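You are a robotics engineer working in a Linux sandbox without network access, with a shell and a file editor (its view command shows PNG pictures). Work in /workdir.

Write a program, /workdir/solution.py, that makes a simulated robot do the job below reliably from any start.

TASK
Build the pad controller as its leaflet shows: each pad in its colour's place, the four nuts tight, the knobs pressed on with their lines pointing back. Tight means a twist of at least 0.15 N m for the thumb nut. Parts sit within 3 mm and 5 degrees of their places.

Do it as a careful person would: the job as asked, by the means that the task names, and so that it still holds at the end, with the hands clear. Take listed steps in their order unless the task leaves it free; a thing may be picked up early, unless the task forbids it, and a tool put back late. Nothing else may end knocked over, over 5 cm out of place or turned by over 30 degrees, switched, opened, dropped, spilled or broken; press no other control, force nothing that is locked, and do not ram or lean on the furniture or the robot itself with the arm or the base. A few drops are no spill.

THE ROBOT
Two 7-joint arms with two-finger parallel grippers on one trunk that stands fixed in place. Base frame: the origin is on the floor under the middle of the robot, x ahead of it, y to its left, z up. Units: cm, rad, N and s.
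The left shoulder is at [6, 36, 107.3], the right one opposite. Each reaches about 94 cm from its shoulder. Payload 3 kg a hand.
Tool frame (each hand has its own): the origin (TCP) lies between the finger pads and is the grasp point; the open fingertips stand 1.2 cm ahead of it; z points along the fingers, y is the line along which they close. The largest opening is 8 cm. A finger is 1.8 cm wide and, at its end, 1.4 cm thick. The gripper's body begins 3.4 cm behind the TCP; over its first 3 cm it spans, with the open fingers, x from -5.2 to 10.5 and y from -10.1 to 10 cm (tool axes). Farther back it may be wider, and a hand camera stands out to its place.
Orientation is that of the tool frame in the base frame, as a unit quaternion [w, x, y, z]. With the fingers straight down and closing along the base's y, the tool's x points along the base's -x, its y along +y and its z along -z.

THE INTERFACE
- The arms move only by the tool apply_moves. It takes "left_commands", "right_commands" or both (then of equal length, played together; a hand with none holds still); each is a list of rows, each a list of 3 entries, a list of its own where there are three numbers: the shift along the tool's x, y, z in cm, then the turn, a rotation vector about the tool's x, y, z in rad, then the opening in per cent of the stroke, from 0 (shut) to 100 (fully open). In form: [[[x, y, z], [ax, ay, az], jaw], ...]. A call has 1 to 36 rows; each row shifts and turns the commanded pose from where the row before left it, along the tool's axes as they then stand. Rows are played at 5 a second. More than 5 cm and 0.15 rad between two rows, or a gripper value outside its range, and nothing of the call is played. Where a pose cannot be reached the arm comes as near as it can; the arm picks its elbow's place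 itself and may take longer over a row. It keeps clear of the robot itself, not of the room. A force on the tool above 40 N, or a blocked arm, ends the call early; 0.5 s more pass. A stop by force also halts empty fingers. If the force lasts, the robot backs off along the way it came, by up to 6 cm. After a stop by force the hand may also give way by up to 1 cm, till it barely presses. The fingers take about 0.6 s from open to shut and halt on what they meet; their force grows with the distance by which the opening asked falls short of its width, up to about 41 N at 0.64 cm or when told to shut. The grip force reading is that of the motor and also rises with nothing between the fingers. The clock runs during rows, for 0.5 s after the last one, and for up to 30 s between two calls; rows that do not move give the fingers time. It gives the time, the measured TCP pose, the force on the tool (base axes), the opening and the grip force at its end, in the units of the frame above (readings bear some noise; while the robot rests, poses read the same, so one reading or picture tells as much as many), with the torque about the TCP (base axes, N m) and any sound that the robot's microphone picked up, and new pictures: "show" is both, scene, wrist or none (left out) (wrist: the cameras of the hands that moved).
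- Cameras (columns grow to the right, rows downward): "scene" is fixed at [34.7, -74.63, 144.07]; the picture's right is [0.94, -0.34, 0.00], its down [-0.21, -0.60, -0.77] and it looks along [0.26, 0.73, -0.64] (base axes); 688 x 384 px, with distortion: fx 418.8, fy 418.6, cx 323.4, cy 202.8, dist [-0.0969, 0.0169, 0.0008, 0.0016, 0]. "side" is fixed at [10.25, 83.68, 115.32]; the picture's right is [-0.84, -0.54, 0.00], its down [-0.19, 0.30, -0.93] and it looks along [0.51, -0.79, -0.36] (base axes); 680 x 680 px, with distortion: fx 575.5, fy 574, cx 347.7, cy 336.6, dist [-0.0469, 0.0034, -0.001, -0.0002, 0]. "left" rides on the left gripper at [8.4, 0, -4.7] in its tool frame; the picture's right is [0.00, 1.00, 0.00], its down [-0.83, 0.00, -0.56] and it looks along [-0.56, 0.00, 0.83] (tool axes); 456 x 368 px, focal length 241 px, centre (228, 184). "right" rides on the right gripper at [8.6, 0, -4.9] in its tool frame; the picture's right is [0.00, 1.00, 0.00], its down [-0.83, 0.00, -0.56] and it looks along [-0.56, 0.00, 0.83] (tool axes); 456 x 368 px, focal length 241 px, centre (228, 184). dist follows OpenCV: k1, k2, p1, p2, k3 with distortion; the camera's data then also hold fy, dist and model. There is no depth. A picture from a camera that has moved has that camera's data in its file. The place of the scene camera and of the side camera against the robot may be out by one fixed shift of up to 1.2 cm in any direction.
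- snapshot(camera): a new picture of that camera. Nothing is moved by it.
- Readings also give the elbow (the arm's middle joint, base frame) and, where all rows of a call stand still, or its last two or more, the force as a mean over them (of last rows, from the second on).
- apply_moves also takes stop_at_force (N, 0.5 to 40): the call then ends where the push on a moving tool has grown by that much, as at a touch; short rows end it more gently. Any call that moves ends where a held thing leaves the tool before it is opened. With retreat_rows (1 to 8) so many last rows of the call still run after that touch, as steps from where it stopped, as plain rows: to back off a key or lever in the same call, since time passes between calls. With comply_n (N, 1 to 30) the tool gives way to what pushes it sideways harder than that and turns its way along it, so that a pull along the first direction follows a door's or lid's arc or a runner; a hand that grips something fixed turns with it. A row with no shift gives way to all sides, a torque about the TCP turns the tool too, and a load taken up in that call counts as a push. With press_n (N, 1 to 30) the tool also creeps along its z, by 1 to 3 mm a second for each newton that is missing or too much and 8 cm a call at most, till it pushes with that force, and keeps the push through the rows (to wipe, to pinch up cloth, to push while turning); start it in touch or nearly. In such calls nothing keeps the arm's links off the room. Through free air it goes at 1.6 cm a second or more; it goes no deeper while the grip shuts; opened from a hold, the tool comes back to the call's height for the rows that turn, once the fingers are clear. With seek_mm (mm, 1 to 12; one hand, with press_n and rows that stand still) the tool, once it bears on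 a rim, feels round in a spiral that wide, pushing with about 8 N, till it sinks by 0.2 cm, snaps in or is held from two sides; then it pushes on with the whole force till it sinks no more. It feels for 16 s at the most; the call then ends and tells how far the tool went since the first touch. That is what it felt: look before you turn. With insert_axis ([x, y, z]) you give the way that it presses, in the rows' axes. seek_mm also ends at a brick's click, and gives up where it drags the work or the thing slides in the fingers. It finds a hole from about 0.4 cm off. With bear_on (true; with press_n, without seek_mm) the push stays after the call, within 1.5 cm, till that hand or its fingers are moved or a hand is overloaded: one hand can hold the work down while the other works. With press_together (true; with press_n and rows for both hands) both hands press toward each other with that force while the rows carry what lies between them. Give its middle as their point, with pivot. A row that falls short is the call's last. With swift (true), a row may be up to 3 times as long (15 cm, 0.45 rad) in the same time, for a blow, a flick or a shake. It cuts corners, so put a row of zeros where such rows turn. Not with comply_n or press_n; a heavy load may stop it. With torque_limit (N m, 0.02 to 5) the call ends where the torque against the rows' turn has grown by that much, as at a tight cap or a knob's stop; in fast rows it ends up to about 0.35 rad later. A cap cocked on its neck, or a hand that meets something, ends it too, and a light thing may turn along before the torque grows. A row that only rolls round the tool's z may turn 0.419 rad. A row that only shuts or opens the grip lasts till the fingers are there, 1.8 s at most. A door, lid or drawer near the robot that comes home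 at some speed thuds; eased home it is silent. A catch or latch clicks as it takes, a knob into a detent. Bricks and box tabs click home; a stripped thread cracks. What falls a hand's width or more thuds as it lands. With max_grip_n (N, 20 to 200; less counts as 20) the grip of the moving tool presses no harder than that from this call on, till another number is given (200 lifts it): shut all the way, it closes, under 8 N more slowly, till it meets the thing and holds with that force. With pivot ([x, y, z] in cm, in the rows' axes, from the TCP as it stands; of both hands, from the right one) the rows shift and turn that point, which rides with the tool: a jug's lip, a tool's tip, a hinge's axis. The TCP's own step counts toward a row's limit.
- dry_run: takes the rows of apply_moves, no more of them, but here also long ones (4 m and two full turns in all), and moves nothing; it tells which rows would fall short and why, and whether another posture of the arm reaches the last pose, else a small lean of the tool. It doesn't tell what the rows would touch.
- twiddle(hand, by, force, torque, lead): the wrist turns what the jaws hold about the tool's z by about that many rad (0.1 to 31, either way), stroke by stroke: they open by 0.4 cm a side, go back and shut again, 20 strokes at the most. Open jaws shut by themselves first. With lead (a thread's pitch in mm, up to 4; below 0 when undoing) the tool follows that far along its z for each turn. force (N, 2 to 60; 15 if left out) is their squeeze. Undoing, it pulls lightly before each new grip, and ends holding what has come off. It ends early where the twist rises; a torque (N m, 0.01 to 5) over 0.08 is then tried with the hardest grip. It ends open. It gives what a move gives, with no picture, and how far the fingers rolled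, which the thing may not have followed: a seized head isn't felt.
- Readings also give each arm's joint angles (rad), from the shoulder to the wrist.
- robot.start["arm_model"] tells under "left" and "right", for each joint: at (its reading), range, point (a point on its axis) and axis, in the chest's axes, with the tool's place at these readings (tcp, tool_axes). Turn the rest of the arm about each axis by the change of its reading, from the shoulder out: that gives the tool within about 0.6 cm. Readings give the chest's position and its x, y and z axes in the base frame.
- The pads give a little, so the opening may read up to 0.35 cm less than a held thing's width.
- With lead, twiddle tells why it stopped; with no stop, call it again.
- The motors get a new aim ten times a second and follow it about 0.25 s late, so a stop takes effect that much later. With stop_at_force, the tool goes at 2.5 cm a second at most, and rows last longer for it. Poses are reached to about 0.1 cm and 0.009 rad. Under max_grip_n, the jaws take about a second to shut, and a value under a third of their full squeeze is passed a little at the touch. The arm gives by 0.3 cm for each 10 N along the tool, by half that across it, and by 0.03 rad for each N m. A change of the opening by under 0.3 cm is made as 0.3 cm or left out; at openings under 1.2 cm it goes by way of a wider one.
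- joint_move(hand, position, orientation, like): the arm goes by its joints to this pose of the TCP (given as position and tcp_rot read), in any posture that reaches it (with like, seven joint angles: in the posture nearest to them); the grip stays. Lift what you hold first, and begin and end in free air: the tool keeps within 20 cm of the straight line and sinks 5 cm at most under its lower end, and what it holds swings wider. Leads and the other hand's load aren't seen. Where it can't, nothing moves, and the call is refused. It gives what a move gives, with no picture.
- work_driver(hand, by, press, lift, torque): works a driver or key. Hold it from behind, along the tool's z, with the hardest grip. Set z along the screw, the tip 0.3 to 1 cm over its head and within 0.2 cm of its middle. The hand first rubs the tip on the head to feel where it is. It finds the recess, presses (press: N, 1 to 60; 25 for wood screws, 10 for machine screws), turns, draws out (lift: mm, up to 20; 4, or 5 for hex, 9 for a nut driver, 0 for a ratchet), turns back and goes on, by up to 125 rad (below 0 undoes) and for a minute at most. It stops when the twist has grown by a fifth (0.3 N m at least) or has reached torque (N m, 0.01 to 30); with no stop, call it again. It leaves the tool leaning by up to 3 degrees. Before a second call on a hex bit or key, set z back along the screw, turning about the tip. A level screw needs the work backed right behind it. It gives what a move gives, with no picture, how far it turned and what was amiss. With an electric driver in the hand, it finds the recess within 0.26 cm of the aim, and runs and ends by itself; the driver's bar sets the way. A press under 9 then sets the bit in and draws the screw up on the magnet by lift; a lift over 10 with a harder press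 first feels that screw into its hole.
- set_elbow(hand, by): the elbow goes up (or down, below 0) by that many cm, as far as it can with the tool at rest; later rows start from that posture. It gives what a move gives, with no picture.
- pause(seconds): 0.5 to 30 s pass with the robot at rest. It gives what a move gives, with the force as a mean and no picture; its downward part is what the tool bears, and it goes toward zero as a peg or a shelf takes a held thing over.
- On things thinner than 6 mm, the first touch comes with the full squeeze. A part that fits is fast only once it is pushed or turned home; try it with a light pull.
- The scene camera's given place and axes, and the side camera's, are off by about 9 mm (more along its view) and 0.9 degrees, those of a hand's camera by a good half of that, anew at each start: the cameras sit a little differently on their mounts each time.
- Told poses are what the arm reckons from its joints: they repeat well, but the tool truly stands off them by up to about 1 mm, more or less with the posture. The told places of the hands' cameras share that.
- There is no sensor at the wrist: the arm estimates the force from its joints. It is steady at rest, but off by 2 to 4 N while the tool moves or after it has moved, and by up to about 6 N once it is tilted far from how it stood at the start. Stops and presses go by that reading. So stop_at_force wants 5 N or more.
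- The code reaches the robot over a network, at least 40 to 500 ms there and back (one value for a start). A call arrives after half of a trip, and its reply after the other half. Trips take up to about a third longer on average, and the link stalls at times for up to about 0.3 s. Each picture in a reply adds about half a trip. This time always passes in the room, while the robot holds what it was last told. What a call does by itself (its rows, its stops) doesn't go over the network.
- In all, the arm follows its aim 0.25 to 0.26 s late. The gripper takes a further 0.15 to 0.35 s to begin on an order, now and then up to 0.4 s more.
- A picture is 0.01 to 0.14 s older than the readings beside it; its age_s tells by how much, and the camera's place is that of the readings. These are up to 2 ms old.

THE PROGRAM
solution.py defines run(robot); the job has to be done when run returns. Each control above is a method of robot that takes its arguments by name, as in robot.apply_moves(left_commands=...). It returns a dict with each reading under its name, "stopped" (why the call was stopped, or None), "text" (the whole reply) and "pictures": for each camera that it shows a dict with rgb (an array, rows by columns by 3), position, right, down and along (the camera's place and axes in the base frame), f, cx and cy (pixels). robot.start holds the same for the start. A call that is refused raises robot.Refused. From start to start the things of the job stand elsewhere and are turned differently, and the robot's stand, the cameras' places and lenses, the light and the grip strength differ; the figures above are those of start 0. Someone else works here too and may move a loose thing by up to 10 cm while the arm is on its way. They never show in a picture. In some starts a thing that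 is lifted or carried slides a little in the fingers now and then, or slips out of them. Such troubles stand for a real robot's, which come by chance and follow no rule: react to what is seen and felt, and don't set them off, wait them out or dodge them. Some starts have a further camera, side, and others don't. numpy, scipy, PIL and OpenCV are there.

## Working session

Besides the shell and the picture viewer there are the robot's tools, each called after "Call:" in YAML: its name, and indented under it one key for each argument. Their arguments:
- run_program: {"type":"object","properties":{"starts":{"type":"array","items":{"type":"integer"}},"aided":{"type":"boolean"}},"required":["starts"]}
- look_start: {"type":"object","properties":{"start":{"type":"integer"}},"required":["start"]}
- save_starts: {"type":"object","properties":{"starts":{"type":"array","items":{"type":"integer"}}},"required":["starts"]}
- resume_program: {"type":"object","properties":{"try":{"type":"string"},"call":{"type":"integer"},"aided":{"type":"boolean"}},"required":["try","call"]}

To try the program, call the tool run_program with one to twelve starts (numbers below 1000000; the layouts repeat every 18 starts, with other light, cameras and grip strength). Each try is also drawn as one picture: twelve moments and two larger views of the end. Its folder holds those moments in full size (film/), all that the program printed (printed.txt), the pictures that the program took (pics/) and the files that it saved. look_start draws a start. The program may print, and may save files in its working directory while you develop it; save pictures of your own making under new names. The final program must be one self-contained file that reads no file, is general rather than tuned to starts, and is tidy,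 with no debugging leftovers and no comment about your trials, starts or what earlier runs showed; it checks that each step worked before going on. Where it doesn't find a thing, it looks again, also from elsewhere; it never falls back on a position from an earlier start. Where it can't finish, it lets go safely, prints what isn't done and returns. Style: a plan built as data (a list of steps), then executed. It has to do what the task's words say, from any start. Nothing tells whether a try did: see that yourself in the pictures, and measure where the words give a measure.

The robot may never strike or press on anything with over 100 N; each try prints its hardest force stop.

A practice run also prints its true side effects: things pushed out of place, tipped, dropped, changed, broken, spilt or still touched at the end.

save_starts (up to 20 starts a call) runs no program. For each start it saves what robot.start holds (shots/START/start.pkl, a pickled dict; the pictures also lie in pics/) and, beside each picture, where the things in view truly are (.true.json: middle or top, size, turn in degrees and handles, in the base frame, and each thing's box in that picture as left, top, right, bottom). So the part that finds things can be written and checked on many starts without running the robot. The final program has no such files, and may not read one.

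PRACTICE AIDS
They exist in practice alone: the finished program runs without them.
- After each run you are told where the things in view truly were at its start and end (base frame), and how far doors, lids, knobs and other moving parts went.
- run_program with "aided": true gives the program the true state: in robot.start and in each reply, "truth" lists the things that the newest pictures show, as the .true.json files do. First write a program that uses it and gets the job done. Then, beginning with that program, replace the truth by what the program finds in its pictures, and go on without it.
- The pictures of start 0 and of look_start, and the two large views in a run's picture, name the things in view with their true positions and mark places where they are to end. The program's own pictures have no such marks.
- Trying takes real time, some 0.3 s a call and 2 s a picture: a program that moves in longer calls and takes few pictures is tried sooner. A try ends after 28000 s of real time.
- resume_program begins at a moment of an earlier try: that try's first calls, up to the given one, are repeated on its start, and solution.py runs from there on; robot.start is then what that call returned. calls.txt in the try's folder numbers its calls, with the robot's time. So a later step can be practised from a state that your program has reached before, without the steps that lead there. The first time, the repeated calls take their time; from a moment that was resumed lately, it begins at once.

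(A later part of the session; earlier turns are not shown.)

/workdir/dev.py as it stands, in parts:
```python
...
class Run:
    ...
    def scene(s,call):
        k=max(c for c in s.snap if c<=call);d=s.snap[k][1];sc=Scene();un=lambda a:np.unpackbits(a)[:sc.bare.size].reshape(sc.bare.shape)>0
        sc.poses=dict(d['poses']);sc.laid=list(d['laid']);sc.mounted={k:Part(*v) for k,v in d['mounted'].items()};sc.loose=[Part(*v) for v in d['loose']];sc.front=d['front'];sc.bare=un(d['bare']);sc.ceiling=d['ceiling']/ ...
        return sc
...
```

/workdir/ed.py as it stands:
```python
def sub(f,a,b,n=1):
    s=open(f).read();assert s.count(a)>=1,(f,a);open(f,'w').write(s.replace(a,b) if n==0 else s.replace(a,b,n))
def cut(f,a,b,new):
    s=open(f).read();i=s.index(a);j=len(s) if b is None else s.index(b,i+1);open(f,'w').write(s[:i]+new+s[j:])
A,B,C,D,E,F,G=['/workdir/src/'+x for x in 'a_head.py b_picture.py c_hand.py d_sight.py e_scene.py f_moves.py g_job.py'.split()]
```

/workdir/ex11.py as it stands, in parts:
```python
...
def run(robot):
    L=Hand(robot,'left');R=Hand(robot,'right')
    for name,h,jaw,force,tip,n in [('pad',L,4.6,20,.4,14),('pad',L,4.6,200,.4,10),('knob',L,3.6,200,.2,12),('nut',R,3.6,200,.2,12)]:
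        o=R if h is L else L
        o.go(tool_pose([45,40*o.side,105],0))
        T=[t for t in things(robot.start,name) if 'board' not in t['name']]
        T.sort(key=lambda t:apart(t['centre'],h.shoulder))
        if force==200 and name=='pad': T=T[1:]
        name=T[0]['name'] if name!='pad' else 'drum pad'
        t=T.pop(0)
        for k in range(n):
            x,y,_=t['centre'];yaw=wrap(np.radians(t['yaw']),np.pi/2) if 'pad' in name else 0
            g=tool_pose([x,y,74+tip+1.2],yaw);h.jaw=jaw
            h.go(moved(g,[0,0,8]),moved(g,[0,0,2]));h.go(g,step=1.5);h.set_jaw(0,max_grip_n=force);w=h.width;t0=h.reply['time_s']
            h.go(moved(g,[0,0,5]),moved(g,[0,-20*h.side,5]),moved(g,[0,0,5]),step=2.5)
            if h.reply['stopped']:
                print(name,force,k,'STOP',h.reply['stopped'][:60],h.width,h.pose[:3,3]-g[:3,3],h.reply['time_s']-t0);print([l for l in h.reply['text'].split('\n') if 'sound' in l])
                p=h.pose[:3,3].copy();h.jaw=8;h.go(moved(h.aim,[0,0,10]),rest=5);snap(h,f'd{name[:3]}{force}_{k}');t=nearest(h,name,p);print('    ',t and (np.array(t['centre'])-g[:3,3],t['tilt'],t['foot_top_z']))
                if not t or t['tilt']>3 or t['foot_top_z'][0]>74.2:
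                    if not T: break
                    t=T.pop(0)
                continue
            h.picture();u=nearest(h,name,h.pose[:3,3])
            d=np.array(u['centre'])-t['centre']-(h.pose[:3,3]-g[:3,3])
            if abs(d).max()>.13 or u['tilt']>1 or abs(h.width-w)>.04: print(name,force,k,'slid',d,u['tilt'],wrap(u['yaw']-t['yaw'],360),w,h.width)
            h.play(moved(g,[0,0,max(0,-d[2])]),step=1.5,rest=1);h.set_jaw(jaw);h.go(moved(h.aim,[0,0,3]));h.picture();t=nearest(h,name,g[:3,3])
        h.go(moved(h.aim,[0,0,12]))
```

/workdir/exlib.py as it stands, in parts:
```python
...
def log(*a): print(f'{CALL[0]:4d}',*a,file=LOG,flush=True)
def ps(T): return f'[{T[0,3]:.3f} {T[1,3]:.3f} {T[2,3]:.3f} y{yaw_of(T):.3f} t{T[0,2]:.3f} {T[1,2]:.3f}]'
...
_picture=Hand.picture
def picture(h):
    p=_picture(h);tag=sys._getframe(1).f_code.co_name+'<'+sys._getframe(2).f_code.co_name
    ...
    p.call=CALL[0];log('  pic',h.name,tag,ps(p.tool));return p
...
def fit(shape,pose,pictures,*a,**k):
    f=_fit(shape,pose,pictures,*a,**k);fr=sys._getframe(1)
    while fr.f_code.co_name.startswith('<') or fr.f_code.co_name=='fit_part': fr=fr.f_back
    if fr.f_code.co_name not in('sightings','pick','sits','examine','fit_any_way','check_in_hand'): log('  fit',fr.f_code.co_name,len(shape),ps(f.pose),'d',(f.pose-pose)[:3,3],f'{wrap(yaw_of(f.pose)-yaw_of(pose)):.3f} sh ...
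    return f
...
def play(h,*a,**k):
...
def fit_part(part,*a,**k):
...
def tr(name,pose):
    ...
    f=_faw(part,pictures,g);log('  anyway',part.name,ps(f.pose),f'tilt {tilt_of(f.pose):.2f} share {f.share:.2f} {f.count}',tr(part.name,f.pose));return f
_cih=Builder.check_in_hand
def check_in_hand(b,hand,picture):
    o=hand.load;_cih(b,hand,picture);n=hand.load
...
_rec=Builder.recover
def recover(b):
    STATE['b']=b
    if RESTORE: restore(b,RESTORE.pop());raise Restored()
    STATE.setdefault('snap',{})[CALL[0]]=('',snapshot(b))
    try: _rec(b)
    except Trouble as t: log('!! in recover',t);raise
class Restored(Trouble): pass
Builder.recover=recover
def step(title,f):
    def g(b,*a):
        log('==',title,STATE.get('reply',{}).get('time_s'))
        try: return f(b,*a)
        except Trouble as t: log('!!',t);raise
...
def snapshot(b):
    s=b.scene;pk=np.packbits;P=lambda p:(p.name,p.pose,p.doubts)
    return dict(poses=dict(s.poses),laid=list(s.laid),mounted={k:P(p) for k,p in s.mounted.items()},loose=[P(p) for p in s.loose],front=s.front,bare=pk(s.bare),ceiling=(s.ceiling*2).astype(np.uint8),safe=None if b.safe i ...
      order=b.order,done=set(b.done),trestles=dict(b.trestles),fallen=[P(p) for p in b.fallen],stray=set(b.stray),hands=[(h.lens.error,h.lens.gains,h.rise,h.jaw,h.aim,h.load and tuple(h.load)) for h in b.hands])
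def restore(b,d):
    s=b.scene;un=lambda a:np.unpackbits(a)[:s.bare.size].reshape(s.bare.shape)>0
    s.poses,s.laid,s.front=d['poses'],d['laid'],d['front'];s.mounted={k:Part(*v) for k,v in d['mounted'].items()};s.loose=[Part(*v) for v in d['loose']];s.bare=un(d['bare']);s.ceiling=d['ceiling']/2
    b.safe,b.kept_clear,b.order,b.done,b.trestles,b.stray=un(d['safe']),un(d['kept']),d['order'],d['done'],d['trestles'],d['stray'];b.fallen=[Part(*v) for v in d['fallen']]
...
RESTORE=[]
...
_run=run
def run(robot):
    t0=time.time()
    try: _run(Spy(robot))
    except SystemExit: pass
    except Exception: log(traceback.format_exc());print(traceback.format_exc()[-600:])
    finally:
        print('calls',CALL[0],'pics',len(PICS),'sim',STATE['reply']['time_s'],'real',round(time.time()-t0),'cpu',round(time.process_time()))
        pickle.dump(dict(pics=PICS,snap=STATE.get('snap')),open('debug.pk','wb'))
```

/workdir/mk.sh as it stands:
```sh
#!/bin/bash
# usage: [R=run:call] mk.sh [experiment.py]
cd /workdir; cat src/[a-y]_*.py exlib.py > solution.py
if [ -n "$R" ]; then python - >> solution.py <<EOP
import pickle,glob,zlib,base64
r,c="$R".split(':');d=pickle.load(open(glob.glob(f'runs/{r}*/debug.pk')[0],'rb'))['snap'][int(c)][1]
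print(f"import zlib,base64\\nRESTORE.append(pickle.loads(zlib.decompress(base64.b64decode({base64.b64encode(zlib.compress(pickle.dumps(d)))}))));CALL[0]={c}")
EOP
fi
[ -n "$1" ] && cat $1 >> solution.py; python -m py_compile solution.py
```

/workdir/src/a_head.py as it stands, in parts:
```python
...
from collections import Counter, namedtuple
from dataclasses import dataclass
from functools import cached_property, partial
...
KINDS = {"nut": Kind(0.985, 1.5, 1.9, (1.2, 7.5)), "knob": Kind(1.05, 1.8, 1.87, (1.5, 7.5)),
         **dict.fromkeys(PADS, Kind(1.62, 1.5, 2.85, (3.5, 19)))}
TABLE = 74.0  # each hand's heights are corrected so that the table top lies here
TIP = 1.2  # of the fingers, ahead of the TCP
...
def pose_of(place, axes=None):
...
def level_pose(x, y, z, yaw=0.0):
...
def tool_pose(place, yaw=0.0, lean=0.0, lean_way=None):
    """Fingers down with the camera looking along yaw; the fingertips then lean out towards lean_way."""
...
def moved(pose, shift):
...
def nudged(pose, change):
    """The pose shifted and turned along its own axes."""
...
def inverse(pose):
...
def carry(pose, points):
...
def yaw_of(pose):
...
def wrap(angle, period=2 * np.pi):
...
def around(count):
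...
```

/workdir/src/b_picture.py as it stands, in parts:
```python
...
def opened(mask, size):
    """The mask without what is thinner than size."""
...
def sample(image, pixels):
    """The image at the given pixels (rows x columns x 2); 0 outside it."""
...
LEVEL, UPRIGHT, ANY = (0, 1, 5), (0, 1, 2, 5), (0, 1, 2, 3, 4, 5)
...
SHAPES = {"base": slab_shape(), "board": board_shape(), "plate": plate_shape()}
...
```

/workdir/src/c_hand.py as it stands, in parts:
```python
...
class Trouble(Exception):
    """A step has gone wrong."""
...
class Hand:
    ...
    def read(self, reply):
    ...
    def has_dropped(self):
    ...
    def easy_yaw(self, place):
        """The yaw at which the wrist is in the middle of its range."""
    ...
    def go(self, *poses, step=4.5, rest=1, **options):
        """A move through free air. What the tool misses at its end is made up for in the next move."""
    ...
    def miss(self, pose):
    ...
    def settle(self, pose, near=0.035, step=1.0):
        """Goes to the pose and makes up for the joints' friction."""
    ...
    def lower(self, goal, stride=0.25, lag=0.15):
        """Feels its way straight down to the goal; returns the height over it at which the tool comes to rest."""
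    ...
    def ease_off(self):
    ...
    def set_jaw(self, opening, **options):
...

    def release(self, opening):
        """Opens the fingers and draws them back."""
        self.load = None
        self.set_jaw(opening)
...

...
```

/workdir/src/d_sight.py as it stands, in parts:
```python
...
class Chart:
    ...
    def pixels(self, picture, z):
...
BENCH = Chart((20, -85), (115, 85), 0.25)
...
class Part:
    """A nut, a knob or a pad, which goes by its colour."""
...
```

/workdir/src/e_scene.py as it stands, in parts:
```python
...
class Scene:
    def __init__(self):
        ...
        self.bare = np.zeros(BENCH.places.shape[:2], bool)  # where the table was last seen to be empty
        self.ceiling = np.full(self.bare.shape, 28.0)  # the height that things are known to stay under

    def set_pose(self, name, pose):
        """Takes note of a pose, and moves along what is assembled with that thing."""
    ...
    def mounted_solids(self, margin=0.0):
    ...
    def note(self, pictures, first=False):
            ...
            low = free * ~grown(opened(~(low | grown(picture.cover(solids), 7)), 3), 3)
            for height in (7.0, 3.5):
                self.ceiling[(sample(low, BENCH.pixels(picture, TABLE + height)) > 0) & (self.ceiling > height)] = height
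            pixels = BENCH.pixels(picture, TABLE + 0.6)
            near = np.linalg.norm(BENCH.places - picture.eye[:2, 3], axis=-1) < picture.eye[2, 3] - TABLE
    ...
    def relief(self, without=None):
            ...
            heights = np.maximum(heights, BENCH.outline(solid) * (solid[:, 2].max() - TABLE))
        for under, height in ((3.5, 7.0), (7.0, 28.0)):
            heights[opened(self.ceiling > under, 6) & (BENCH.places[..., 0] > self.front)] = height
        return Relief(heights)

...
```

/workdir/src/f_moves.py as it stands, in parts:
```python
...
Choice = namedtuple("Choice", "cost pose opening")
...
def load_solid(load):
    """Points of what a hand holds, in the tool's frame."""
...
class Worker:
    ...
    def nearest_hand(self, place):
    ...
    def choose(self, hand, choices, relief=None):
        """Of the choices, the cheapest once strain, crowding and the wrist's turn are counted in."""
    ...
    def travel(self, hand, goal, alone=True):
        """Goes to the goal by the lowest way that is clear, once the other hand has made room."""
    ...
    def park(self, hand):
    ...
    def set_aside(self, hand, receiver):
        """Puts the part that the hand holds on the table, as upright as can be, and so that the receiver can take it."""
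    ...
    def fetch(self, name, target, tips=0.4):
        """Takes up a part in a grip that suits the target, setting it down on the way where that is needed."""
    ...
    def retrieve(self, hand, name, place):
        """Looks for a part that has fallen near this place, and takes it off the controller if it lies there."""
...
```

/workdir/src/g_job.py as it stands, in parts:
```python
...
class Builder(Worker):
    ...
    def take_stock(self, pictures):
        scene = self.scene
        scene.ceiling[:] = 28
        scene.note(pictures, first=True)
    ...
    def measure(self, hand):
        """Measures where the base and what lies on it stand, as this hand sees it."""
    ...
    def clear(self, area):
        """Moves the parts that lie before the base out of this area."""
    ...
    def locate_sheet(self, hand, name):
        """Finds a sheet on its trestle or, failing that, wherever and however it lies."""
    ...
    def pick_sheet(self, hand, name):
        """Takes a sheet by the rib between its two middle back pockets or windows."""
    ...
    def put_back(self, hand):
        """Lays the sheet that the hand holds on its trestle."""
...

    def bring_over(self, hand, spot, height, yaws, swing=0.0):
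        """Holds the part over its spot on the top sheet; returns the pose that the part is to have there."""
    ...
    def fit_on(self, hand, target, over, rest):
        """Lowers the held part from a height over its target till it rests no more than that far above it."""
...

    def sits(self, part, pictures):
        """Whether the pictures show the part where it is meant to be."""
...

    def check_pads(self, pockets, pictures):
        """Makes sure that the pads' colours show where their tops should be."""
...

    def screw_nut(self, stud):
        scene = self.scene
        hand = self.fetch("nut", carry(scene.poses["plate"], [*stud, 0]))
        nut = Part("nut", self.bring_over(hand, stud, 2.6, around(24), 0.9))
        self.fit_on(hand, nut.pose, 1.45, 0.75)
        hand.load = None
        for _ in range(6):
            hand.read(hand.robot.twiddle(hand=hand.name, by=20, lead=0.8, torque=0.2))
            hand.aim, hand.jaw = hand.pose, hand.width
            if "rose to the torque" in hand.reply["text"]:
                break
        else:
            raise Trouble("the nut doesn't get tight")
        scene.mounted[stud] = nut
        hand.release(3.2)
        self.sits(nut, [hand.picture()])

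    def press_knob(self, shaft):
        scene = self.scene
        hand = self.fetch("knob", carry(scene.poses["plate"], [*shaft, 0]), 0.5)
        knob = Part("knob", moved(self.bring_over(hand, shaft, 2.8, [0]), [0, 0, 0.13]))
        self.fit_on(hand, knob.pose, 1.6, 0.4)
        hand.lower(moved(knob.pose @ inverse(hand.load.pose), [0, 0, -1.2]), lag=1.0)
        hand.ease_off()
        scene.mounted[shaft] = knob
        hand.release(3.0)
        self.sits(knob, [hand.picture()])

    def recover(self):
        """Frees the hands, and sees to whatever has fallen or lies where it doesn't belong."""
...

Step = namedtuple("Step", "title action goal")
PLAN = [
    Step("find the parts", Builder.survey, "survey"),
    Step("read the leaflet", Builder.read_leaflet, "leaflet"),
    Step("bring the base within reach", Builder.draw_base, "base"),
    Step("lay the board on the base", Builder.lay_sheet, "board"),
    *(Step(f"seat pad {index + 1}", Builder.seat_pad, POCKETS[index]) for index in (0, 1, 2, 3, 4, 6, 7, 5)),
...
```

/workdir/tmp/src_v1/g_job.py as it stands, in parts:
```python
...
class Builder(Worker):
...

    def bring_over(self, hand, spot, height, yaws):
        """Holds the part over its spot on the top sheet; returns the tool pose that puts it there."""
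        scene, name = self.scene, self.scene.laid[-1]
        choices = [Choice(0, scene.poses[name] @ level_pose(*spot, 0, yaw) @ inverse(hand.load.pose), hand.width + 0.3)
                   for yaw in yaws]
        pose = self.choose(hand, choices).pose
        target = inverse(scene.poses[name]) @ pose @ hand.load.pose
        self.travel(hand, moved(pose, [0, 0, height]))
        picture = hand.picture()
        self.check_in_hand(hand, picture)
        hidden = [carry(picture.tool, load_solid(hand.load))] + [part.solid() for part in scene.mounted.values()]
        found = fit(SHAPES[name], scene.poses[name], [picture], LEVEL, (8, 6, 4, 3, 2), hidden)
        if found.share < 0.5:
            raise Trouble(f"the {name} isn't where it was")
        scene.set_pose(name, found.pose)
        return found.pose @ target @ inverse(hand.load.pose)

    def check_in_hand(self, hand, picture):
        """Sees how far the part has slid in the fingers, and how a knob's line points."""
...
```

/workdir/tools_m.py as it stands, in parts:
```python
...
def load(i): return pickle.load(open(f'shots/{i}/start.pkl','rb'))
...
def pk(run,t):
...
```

```bash
cd /workdir; python - <<'E'
from ed import *
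cut(G,"    def bring_over(","    def check_in_hand(",'''    def bring_over(self, hand, spot, height, yaws):
        """Holds the part over its spot on the top sheet; returns the pose that the part is to have there."""
        scene, name = self.scene, self.scene.laid[-1]
        poses = [scene.poses[name] @ level_pose(*spot, 0, yaw) @ inverse(hand.load.pose) for yaw in yaws]
        pose = self.choose(hand, [Choice(0, pose, hand.width + 0.3) for pose in poses]).pose
        target, pictures = inverse(scene.poses[name]) @ pose @ hand.load.pose, []
        for rise in (height + 8, height):
            self.travel(hand, moved(pose, [0, 0, rise]))
            pictures.append(hand.picture())
        self.check_in_hand(hand, pictures[-1])
        hidden = [carry(picture.tool, load_solid(hand.load)) for picture in pictures] + scene.mounted_solids()
        found = fit(SHAPES[name], scene.poses[name], pictures, UPRIGHT, (8, 6, 4, 3, 2), hidden)
        if found.share < 0.5 or abs(found.pose[2, 3] - scene.poses[name][2, 3]) > 0.3:
            raise Trouble(f"the {name} isn't where it was")
        scene.set_pose(name, found.pose)
        return found.pose @ target

''')
cut(G,"    def sits(","    def check_pads(",'''    def offset(self, hand, part):
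        """How far a part stands over its place, and how it is turned off it, as seen by the hand above it."""
        starts = [Part(part.name, moved(part.pose, [0, 0, rise])) for rise in (0, 0.3, 0.6)]
        picture = hand.picture()
        found = max((fit_part(start, [picture], (4, 3, 2), (2, 5)) for start in starts), key=lambda found: found.count)
        if found.share < 0.5:
            self.fallen.append(part)
            raise Trouble(f"the {part.name} isn't in its place")
        return found.pose[2, 3] - part.pose[2, 3], wrap(yaw_of(found.pose) - yaw_of(part.pose))

''')
cut(G,"    def screw_nut(","    def recover(",'''    def screw_nut(self, stud):
        scene = self.scene
        hand = self.fetch("nut", carry(scene.poses["plate"], [*stud, 0]), 0.55)
        nut = Part("nut", self.bring_over(hand, stud, 2.6, around(24)))
        self.fit_on(hand, nut.pose, 1.45, 0.75)
        grip, rise = hand.pose, 0.5
        hand.release(2.8, 0)
        for _ in range(3):
            hand.settle(pose_of([*grip[:2, 3], nut.pose[2, 3] + rise + 0.7 + TIP], grip[:3, :3]), 0.1)
            tight = any(hand.twiddle(20, lead=0.8, torque=0.22) for _ in range(4))
            hand.release(2.8)
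            rise = self.offset(hand, nut)[0]
            if tight and rise < 0.2:
                scene.mounted[stud] = nut
                return
        raise Trouble("the nut doesn't get tight")

    def press_knob(self, shaft):
        scene = self.scene
        hand = self.fetch("knob", carry(scene.poses["plate"], [*shaft, 0]), 0.5)
        knob = Part("knob", moved(self.bring_over(hand, shaft, 2.8, [0]), [0, 0, 0.13]))
        self.fit_on(hand, knob.pose, 1.6, 0.4)
        hand.lower(moved(knob.pose @ inverse(hand.load.pose), [0, 0, -1.6]), lag=1.15)
        hand.ease_off()
        hand.release(3.0)
        rise, askew = self.offset(hand, knob)
        scene.mounted[shaft] = knob

''')
cut(C,"    def release(","    def picture(",'''    def release(self, opening, back=4.0):
        """Opens the fingers and draws them back."""
        self.load = None
        self.set_jaw(opening)
        if back:
            self.play(nudged(self.aim, [0, 0, -0.8, 0, 0, 0]), step=0.4)
            self.go(nudged(self.aim, [0, 0, 0.8 - back, 0, 0, 0]), step=1.5)

    def twiddle(self, by, **options):
        """Screws on what stands between the fingers; whether the torque has been reached."""
        self.read(self.robot.twiddle(hand=self.name, by=by, **options))
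        self.aim, self.jaw = self.pose, self.width
        return "rose to the torque" in self.reply["text"]

''')
# single ceiling
sub(E,'''        self.ceiling = np.full(self.bare.shape, 28.0)  # the height that things are known to stay under
''','''        self.low = np.zeros(self.bare.shape, bool)  # where nothing tall stands
''')
sub(E,'''            for height in (7.0, 3.5):
                self.ceiling[(sample(low, BENCH.pixels(picture, TABLE + height)) > 0) & (self.ceiling > height)] = height
''','''            self.low |= sample(low, BENCH.pixels(picture, TABLE + 3.5)) > 0
''')
sub(E,'''        for under, height in ((3.5, 7.0), (7.0, 28.0)):
            heights[opened(self.ceiling > under, 6) & (BENCH.places[..., 0] > self.front)] = height
''','''        heights[opened(~self.low, 6) & (BENCH.places[..., 0] > self.front)] = 28
''')
sub(G,"scene.ceiling[:] = 28","scene.low[:] = False")
sub('exlib.py',"ceiling=(s.ceiling*2).astype(np.uint8)","low=pk(s.low)")
sub('exlib.py',"s.ceiling=d['ceiling']/2","s.low=un(d['low']) if 'low' in d else d['ceiling']<=7")
sub('dev.py',"sc.ceiling=d['ceiling']/2 if 'ceiling' in d else sc.ceiling","sc.low=un(d['low']) if 'low' in d else d['ceiling']<=7")
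sub('exlib.py',"'sightings','pick','sits','examine'","'sightings','pick','offset','examine'")
sub('exlib.py',"_cih=Builder.check_in_hand","""_off=Builder.offset
def offset(b,hand,part):
    r=_off(b,hand,part);log('  offset',part.name,np.array(r),ps(part.pose),tr(part.name,part.pose));return r
Builder.offset=offset
_cih=Builder.check_in_hand""")
sub('exlib.py',"""{t.get('yaw')}\"""","""{t.get('yaw')} tilt {t.get('tilt')} {t.get('foot_top_z')}\"""")
E
grep -n "drag" -A14 runs/022_start4/log.txt | cut -c1-200 | head -60; grep -n "STOP" runs/02*/log.txt | cut -c1-200 | head -20
```

```text
147: 114 > drag 9.0
148- 115     mv l travel [73.49 14.08 80.95] e [ 0.01  0.   -0.05] [-0.001  0.001 -0.   ] F [0.5 0.5 0.1] w 3.08
149- 116     mv r travel [73.17 -8.08 80.95] e [-0.07  0.04 -0.05] [-0. -0. -0.] F [-1.8  1.5 -0.3] w 3.15
150: 117     mv l drag [73.55 14.02 78.07] e [ 0.07 -0.06  0.07] [-0.003  0.    -0.   ] F [-0.1  0.4  1.2] w 3.08
151: 118     mv r drag [73.22 -8.04 78.04] e [-0.02  0.08  0.04] [-0. -0. -0.] F [-0.7  0.1  1.3] w 3.15
152- 119     mv l set_jaw [73.53 14.02 78.08] e [ 0.05 -0.06  0.08] [-0.003  0.    -0.   ] F [-0.8  0.6  1.3] w 0.46
153- 120     mv r set_jaw [73.25 -8.03 78.06] e [0.01 0.09 0.06] [ 0.001 -0.001 -0.   ] F [-0.1  0.7  0.9] w 0.46
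154- 125     mv l set_jaw [64.5  14.16 78.04] e [ 0.02 -0.02  0.04] [-0.003  0.    -0.   ] F [ 0.3  0.2 -0.7] w 3.04
155- 126     mv l release [64.56 14.13 78.82] e [ 0.08 -0.05  0.02] [-0.003  0.    -0.   ] F [ 0.2  1.  -1.2] w 3.04
156- 127     mv l release [64.49 14.1  82.06] e [ 0.01 -0.08  0.06] [-0.003  0.    -0.   ] F [ 0.3  0.7 -2. ] w 3.04
157- 128     mv r set_jaw [64.32 -7.95 78.03] e [0.08 0.07 0.03] [ 0.001 -0.001 -0.   ] F [-1.4  1.8  0.7] w 3.04
158- 129     mv r release [64.29 -7.94 78.82] e [0.05 0.08 0.02] [ 0.001 -0.001 -0.   ] F [-2.5  0.4  0.4] w 3.04
159- 130     mv r release [64.3  -7.96 82.09] e [0.06 0.06 0.09] [ 0.001 -0.001 -0.   ] F [-1.  -0.2  0.3] w 3.04
160- 130 > measure left
161- 131     mv r travel [ 45.1  -40.04 105.04] e [ 0.1  -0.04  0.04] [-0.002  0.002  0.004] F [-2.1 -0.2  1.5] w 3.04
162- 132     mv l travel [67.87  4.44 90.18] e [ 0.04  0.   -0.03] [-0.001  0.002  0.   ] F [ 0.5  0.4 -0.3] w 7.98
163- 133   pic left look<measure [67.870 4.450 90.186 y-0.712 t-0.113 0.098]
164- 134     mv l travel [67.37  3.06 90.22] e [0.07 0.02 0.01] [ 0.003 -0.004 -0.001] F [0.4 0.7 0. ] w 7.98
165- 135   pic left look<measure [67.370 3.060 90.226 y-0.015 t-0.146 0.008]
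runs/022_start3/log.txt:304: 236   STOP apply_moves stopped in row 6 (right hand): the force on the tool changed by as much as was asked; the commanded pose now lies on the row's line, as far along as
runs/022_start3/log.txt:327: 252   STOP apply_moves stopped in row 6 (right hand): the force on the tool changed by as much as was asked; the commanded pose now lies on the row's line, as far along as
runs/022_start3/log.txt:350: 268   STOP apply_moves stopped in row 6 (right hand): the force on the tool changed by as much as was asked; the commanded pose now lies on the row's line, as far along as
runs/022_start3/log.txt:373: 284   STOP apply_moves stopped in row 6 (right hand): the force on the tool changed by as much as was asked; the commanded pose now lies on the row's line, as far along as
runs/022_start3/log.txt:396: 300   STOP apply_moves stopped in row 6 (right hand): the force on the tool changed by as much as was asked; the commanded pose now lies on the row's line, as far along as
runs/022_start4/log.txt:532: 393   STOP apply_moves stopped in row 5 (right hand): the force on the tool changed by as much as was asked; the commanded pose now lies on the row's line, as far along as
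runs/022_start4/log.txt:555: 409   STOP apply_moves stopped in row 5 (right hand): the force on the tool changed by as much as was asked; the commanded pose now lies on the row's line, as far along as
runs/022_start4/log.txt:578: 425   STOP apply_moves stopped in row 4 (right hand): the force on the tool changed by as much as was asked; the commanded pose now lies on the row's line, as far along as
runs/022_start4/log.txt:601: 441   STOP apply_moves stopped in row 5 (right hand): the force on the tool changed by as much as was asked; the commanded pose now lies on the row's line, as far along as
runs/022_start4/log.txt:624: 457   STOP apply_moves stopped in row 5 (right hand): the force on the tool changed by as much as was asked; the commanded pose now lies on the row's line, as far along as
runs/022_start4/log.txt:647: 473   STOP apply_moves stopped in row 5 (right hand): the force on the tool changed by as much as was asked; the commanded pose now lies on the row's line, as far along as
runs/024_start10/log.txt:74: 188   STOP apply_moves stopped in row 18 (left hand): the held thing left the tool; the commanded pose is now the measured one None
runs/025_start10/log.txt:396: 479   STOP twiddle the twist at the wrist rose to the torque asked for None
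runs/025_start10/log.txt:434: 506   STOP twiddle the twist at the wrist rose to the torque asked for None
runs/025_start10/log.txt:498: 550   STOP twiddle the twist at the wrist rose to the torque asked for None
runs/025_start10/log.txt:604: 633   STOP apply_moves stopped in row 8 (right hand): the held thing left the tool; the commanded pose is now the measured one None
```

```bash
cd /workdir; cat > ex14.py <<'E'
_sn=Builder.screw_nut
def torque_test(b,stud):
    _sn(b,stud)
    hand=min(b.hands,key=lambda h:h.pose[2,3]);nut=b.scene.mounted[stud]
    g=pose_of([*nut.pose[:2,3],nut.pose[2,3]+0.7+TIP],hand.aim[:3,:3])
    g=tool_pose(g[:3,3],hand.easy_yaw(g[:3,3]))
    hand.go(moved(g,[0,0,3]));hand.settle(g);hand.set_jaw(0,max_grip_n=200)
    for k in range(14):
        hand.play(nudged(hand.aim,[0,0,0,0,0,0.004 if k<8 else 0.02]),rest=3,show='wrist')
        log('TQ',k,hand.reply[hand.name+'_torque'],ps(hand.pose),hand.miss(hand.aim)[5].round(4),tr('nut',nut.pose),[t['yaw'] for t in STATE['truth'] if 'plate' in t['name']])
    hand.release(3)
PLAN[:]=[Step(t,step(t,torque_test) if 'nut 3' in t else f,a) for t,f,a in PLAN]
E
R=025_start10:554 ./mk.sh ex14.py
```

```text
(no output)
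```

Call:
resume_program:
  try: "runs/025_start10"
  call: 554
  aided: true

```text
start 10: the program ran to its end; ended at 2017 s after 187 calls; force stops 0; side effects: pad nut3 is still touched; picture: runs/026_start10/film.png
truly, at the start (base frame, cm): pad circuit board middle [64.5, 27.1, 77.3], turned -2.0 degrees; face plate middle [66.6, -24.1, 76.1], turned 174.0 degrees; yellow drum pad middle [53.4, 7.6, 74.7], turned 119.0 degrees; purple drum pad middle [47.7, 17.5, 74.7], turned 151.0 degrees; purple drum pad middle [47.2, -10.4, 74.7], turned -94.0 degrees; blue drum pad middle [54.9, 1.8, 74.7], turned -94.0 degrees; red drum pad middle [45.7, -3.2, 74.7], turned 92.0 degrees; yellow drum pad middle [44.8, -19.0, 74.7], turned -122.0 degrees; red drum pad middle [56.1, -45.7, 74.7], turned -28.0 degrees; blue drum pad middle [46.6, 32.5, 74.7], turned -144.0 degrees; thumb nut middle [49.7, -47.5, 74.7], turned 13.0 degrees; thumb nut middle [46.4, -33.8, 74.7], turned 121.0 degrees; thumb nut middle [84.6, -26.4, 74.7], turned -3.0 degrees; thumb nut middle [77.1, -45.8, 74.7], turned -66.0 degrees; black knob middle [47.3, 41.5, 74.9], turned -148.0 degrees; black knob middle [65.8, 41.6, 74.9], turned -83.0 degrees
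truly, at the end (base frame, cm): pad circuit board middle [66.0, 3.0, 76.9], turned -90.0 degrees; face plate middle [66.1, 3.0, 77.3], turned -90.0 degrees; yellow drum pad middle [66.0, 9.6, 76.5], turned -180.0 degrees; purple drum pad middle [66.0, 5.2, 76.5], turned 180.0 degrees; purple drum pad middle [66.0, 0.8, 76.5], turned -90.0 degrees; blue drum pad middle [66.0, -3.6, 76.5], turned -90.0 degrees; red drum pad middle [61.6, 9.6, 76.5], turned -180.0 degrees; yellow drum pad middle [61.6, 5.2, 76.5], turned 180.0 degrees; red drum pad middle [61.6, 0.9, 76.5], turned -90.0 degrees; blue drum pad middle [61.6, -3.6, 76.5], turned 180.0 degrees; thumb nut middle [60.2, -5.8, 78.7], turned -8.0 degrees; thumb nut middle [61.0, 14.1, 77.5], turned 51.0 degrees; thumb nut middle [34.7, -52.9, 103.9], turned -134.0 degrees; thumb nut middle [71.0, 14.1, 77.5], turned 137.0 degrees; black knob middle [50.9, 37.9, 74.9], turned 37.0 degrees; black knob middle [65.8, 41.6, 74.9], turned -83.0 degrees
find the parts: 
tighten nut 3: the left hand didn't get where it was sent
tighten nut 3: the right hand didn't get where it was sent
tighten nut 3: the nut has slipped out of the fingers
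tighten nut 3: the nut isn't in its place
tighten nut 3: the left hand didn't get where it was sent
tighten nut 3: the nut doesn't go into its place
Not done: tighten nut 3; press on knob 1; press on knob 2; press on knob 3
calls 741 pics 48 sim 2017.0 real 702 cpu 14
```

```bash
cd /workdir; head -3 runs/025_start10/calls.txt | cut -c1-200; sed -n '186,191p;550,556p' runs/025_start10/calls.txt | cut -c1-200; echo; sed -n '550,558p' runs/026_start10/calls.txt | cut -c1-200; head -30 runs/026_start10/log.txt | cut -c1-220
```

```text
1 1.9 s apply_moves
2 4.9 s apply_moves
3 6.8 s apply_moves
186 416.4 s apply_moves
187 417.8 s apply_moves
188 423.9 s apply_moves
189 425.7 s apply_moves
190 427.3 s apply_moves
191 430.0 s apply_moves
550 1635.6 s twiddle
551 1636.6 s apply_moves
552 1637.8 s apply_moves
553 1639.4 s apply_moves
554 1640.4 s apply_moves
555 1644.0 s apply_moves
556 1645.0 s apply_moves

550 1332.4 s twiddle
551 1333.8 s apply_moves
552 1335.0 s apply_moves
553 1336.6 s apply_moves
554 1337.6 s apply_moves
555 1339.6 s apply_moves
556 1342.2 s apply_moves
557 1345.6 s apply_moves
558 1348.3 s apply_moves
 554 == tighten nut 3 None
 554 > examine right nut[49.582 -24.884 74.000 y1.491 t0.000 0.000]?1
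 555     mv l travel [ 49.54  62.88 104.73] e [14.54  9.88 -0.27] [-0.018  0.018 -0.319] F [-0.8  0.2 -1.7] w 3.1
 555 !! the left hand didn't get where it was sent
 555 == tighten nut 3 1339.6
 555 > examine right nut[49.582 -24.884 74.000 y1.491 t0.000 0.000]?1
 556     mv l travel [ 35.05  53.04 104.93] e [ 0.05  0.04 -0.07] [ 0.004 -0.     0.002] F [-1.4  0.   1.4] w 3.1
 557     mv r travel [ 66.83 -36.84  91.6 ] e [ 12.95 -11.01   1.75] [-0.017 -0.006  0.643] F [-1.3 -0.5  1.4] w 8.0
 557 !! the right hand didn't get where it was sent
 557 == tighten nut 3 1345.6
 557 > examine right nut[49.582 -24.884 74.000 y1.491 t0.000 0.000]?1
 558     mv r travel [ 53.56 -23.1   89.89] e [-0.03 -0.01  0.04] [ 0.003 -0.001  0.002] F [-0.4 -0.9 -0.1] w 8.0
 559   pic right look<examine [53.570 -23.110 89.898 y0.425 t-0.512 -0.229]
 560     mv r travel [ 48.66 -23.85  84.67] e [-0.04 -0.06 -0.07] [ 0.002 -0.001  0.006] F [-0.4 -0.9  1.1] w 8.0
 561   pic right look<examine [48.660 -23.840 84.698 y-0.963 t-0.000 0.003]
 562     mv r travel [ 48.8  -26.35  84.79] e [0.02 0.01 0.05] [ 0.001 -0.002 -0.   ] F [ 1.6 -1.3  1.5] w 8.0
 563   pic right look<examine [48.800 -26.360 84.788 y1.032 t0.004 0.001]
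 564     mv r travel [ 51.07 -25.25  84.73] e [-0.01 -0.03 -0.01] [ 0.     0.002 -0.006] F [ 1.2 -2.2  2.1] w 8.0
 565   pic right look<examine [51.070 -25.250 84.728 y3.027 t-0.002 0.002]
 565   anyway nut [49.625 -25.110 75.432 y1.495 t-0.043 0.006] tilt 3.10 share 0.93 223 true [ 49.6 -25.1  74.7] -169.0 tilt 180 [74.0, 75.5]
 565 > pick right nut[49.625 -25.110 75.432 y1.495 t-0.043 0.006]?1 0.55
 566     mv r travel [ 46.73 -25.29  78.19] e [-0.06 -0.03 -0.03] [0.003 0.    0.003] F [0.7 1.7 2.5] w 3.56
 567   pic right pick<g [46.730 -25.250 78.208 y-3.083 t0.681 0.044]
 567   part pick nut [49.577 -25.126 75.432 y1.521 t-0.043 0.005] d [-0.048 -0.016  0.   ] 0.026 share 0.67 35 true [ 49.6 -25.1  74.7] -169.0 tilt 180 [74.0, 75.5]
 568     mv r pick [ 47.61 -25.18  77.29] e [-0.02  0.05  0.03] [-0.004 -0.004  0.004] F [0.7 2.1 3.5] w 3.56
 569     mv r pick [ 49.17 -25.17  75.69] e [ 0.05 -0.02  0.04] [ 0.004  0.    -0.005] F [0.  1.9 2.7] w 3.56
 570     mv r set_jaw [ 49.17 -25.17  75.69] e [ 0.05 -0.02  0.04] [ 0.004  0.    -0.005] F [0.  1.9 2.8] w 1.86
 571     mv r pick [ 49.19 -25.2   76.71] e [ 0.07 -0.05  0.06] [ 0.004  0.003 -0.005] F [0.8 0.8 1. ] w 1.86
 571 > set_aside right right
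 572     mv r travel [ 46.07 -21.72  77.55] e [ 0.04  0.06 -0.01] [-0.005 -0.001  0.003] F [-0.5 -1.6  0.9] w 1.86
```

View /workdir/runs/026_start10/film.png

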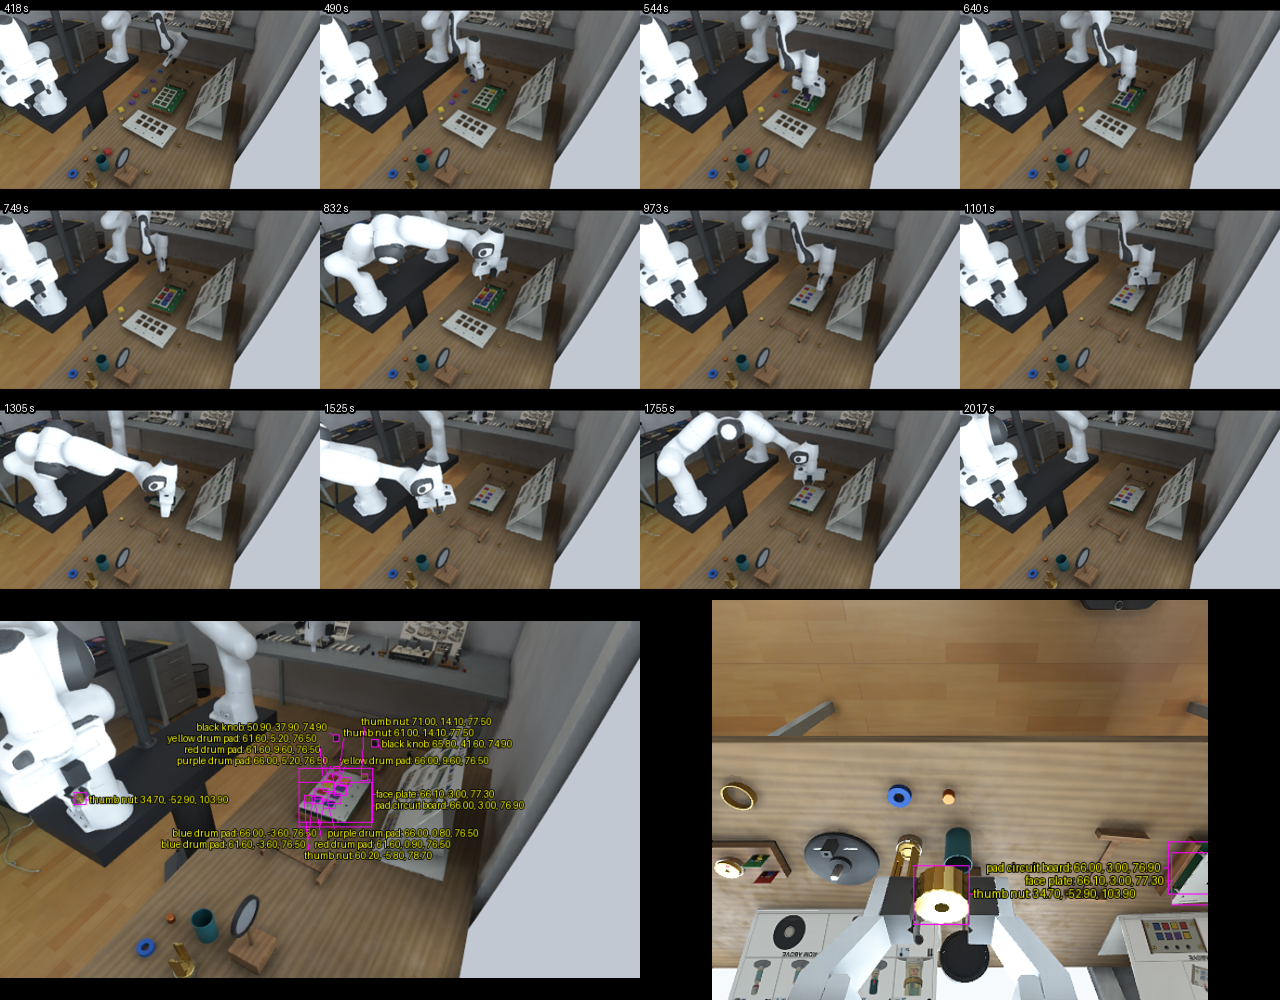

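```bash
cd /workdir; python - <<'E'
from ed import *
cut(G,"    def recover(","Step = namedtuple",'''    def unload(self, hand):
        """Takes note of what the hand has dropped, or puts down what it holds."""
        if hand.has_dropped():
            name, pose, hand.load = hand.load.name, hand.pose @ hand.load.pose, None
            if name in KINDS:
                self.fallen.append(Part(name, pose))
            else:
                self.scene.poses[name] = pose
                self.stray.add(name)
        if hand.pose[2, 3] < TABLE + 6.5:
            hand.go(moved(hand.aim, [0, 0, np.clip(TABLE + 8 - hand.aim[2, 3], 0, 3)]), step=0.7)
        if hand.load and hand.load.name in KINDS:
            self.set_aside(hand, hand)
        elif hand.load:
            self.put_back(hand)

    def recover(self):
        """Frees the hands, and sees to whatever has fallen, has moved or lies where it doesn't belong."""
        for hand in self.hands:
            self.unload(hand)
        while self.fallen:
            part = self.fallen.pop()
            self.retrieve(self.nearest_hand(part.place), part.name, part.place)
        for name in list(self.stray):
            hand = self.nearest_hand(self.trestles[name][:3, 3])
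            self.locate_sheet(hand, name)
            self.pick_sheet(hand, name)
            self.put_back(hand)
        if self.scene.laid:
            self.measure(self.nearest_hand(self.scene.poses["base"][:3, 3]))

    def withdraw(self):
        """Leaves the hands empty and clear."""
        for hand, _ in product(self.hands, range(3)):
            with suppress(Trouble, hand.robot.Refused):
                self.unload(hand)
                self.park(hand)


''')
cut(G,"def run(robot)",None,'''def run(robot):
    builder, failures, troubled = Builder(robot), Counter(), False
    while (pending := [step for step in PLAN if step.goal not in builder.done]) and failures[pending[0].goal] < 6:
        step = pending[0]
        try:
            if troubled:
                builder.recover()
            step.action(builder, step.goal)
            builder.done.add(step.goal)
            troubled = False
        except (Trouble, robot.Refused) as trouble:
            print(f"{step.title}: {trouble}")
            failures[step.goal] += 1
            troubled = True
    builder.withdraw()
    print("Not done: " + "; ".join(step.title for step in pending) if pending else "The controller is built.")
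''')
sub(A,"from dataclasses import","from contextlib import suppress\nfrom dataclasses import")
cut('exlib.py',"def recover(b):","class Restored","""def recover(b):
    log('== recover');STATE.setdefault('snap',{})[CALL[0]]=('recover',snapshot(b))
    try: _rec(b)
    except Trouble as t: log('!! in recover',t);raise
""")
sub('exlib.py',"""        log('==',title,STATE.get('reply',{}).get('time_s'))
""","""        if RESTORE: restore(b,RESTORE.pop());raise Restored()
        log('==',title,STATE.get('reply',{}).get('time_s'));STATE.setdefault('snap',{})[CALL[0]]=('',snapshot(b))
""")
E
./mk.sh ex14.py
```

```text
(no output)
```

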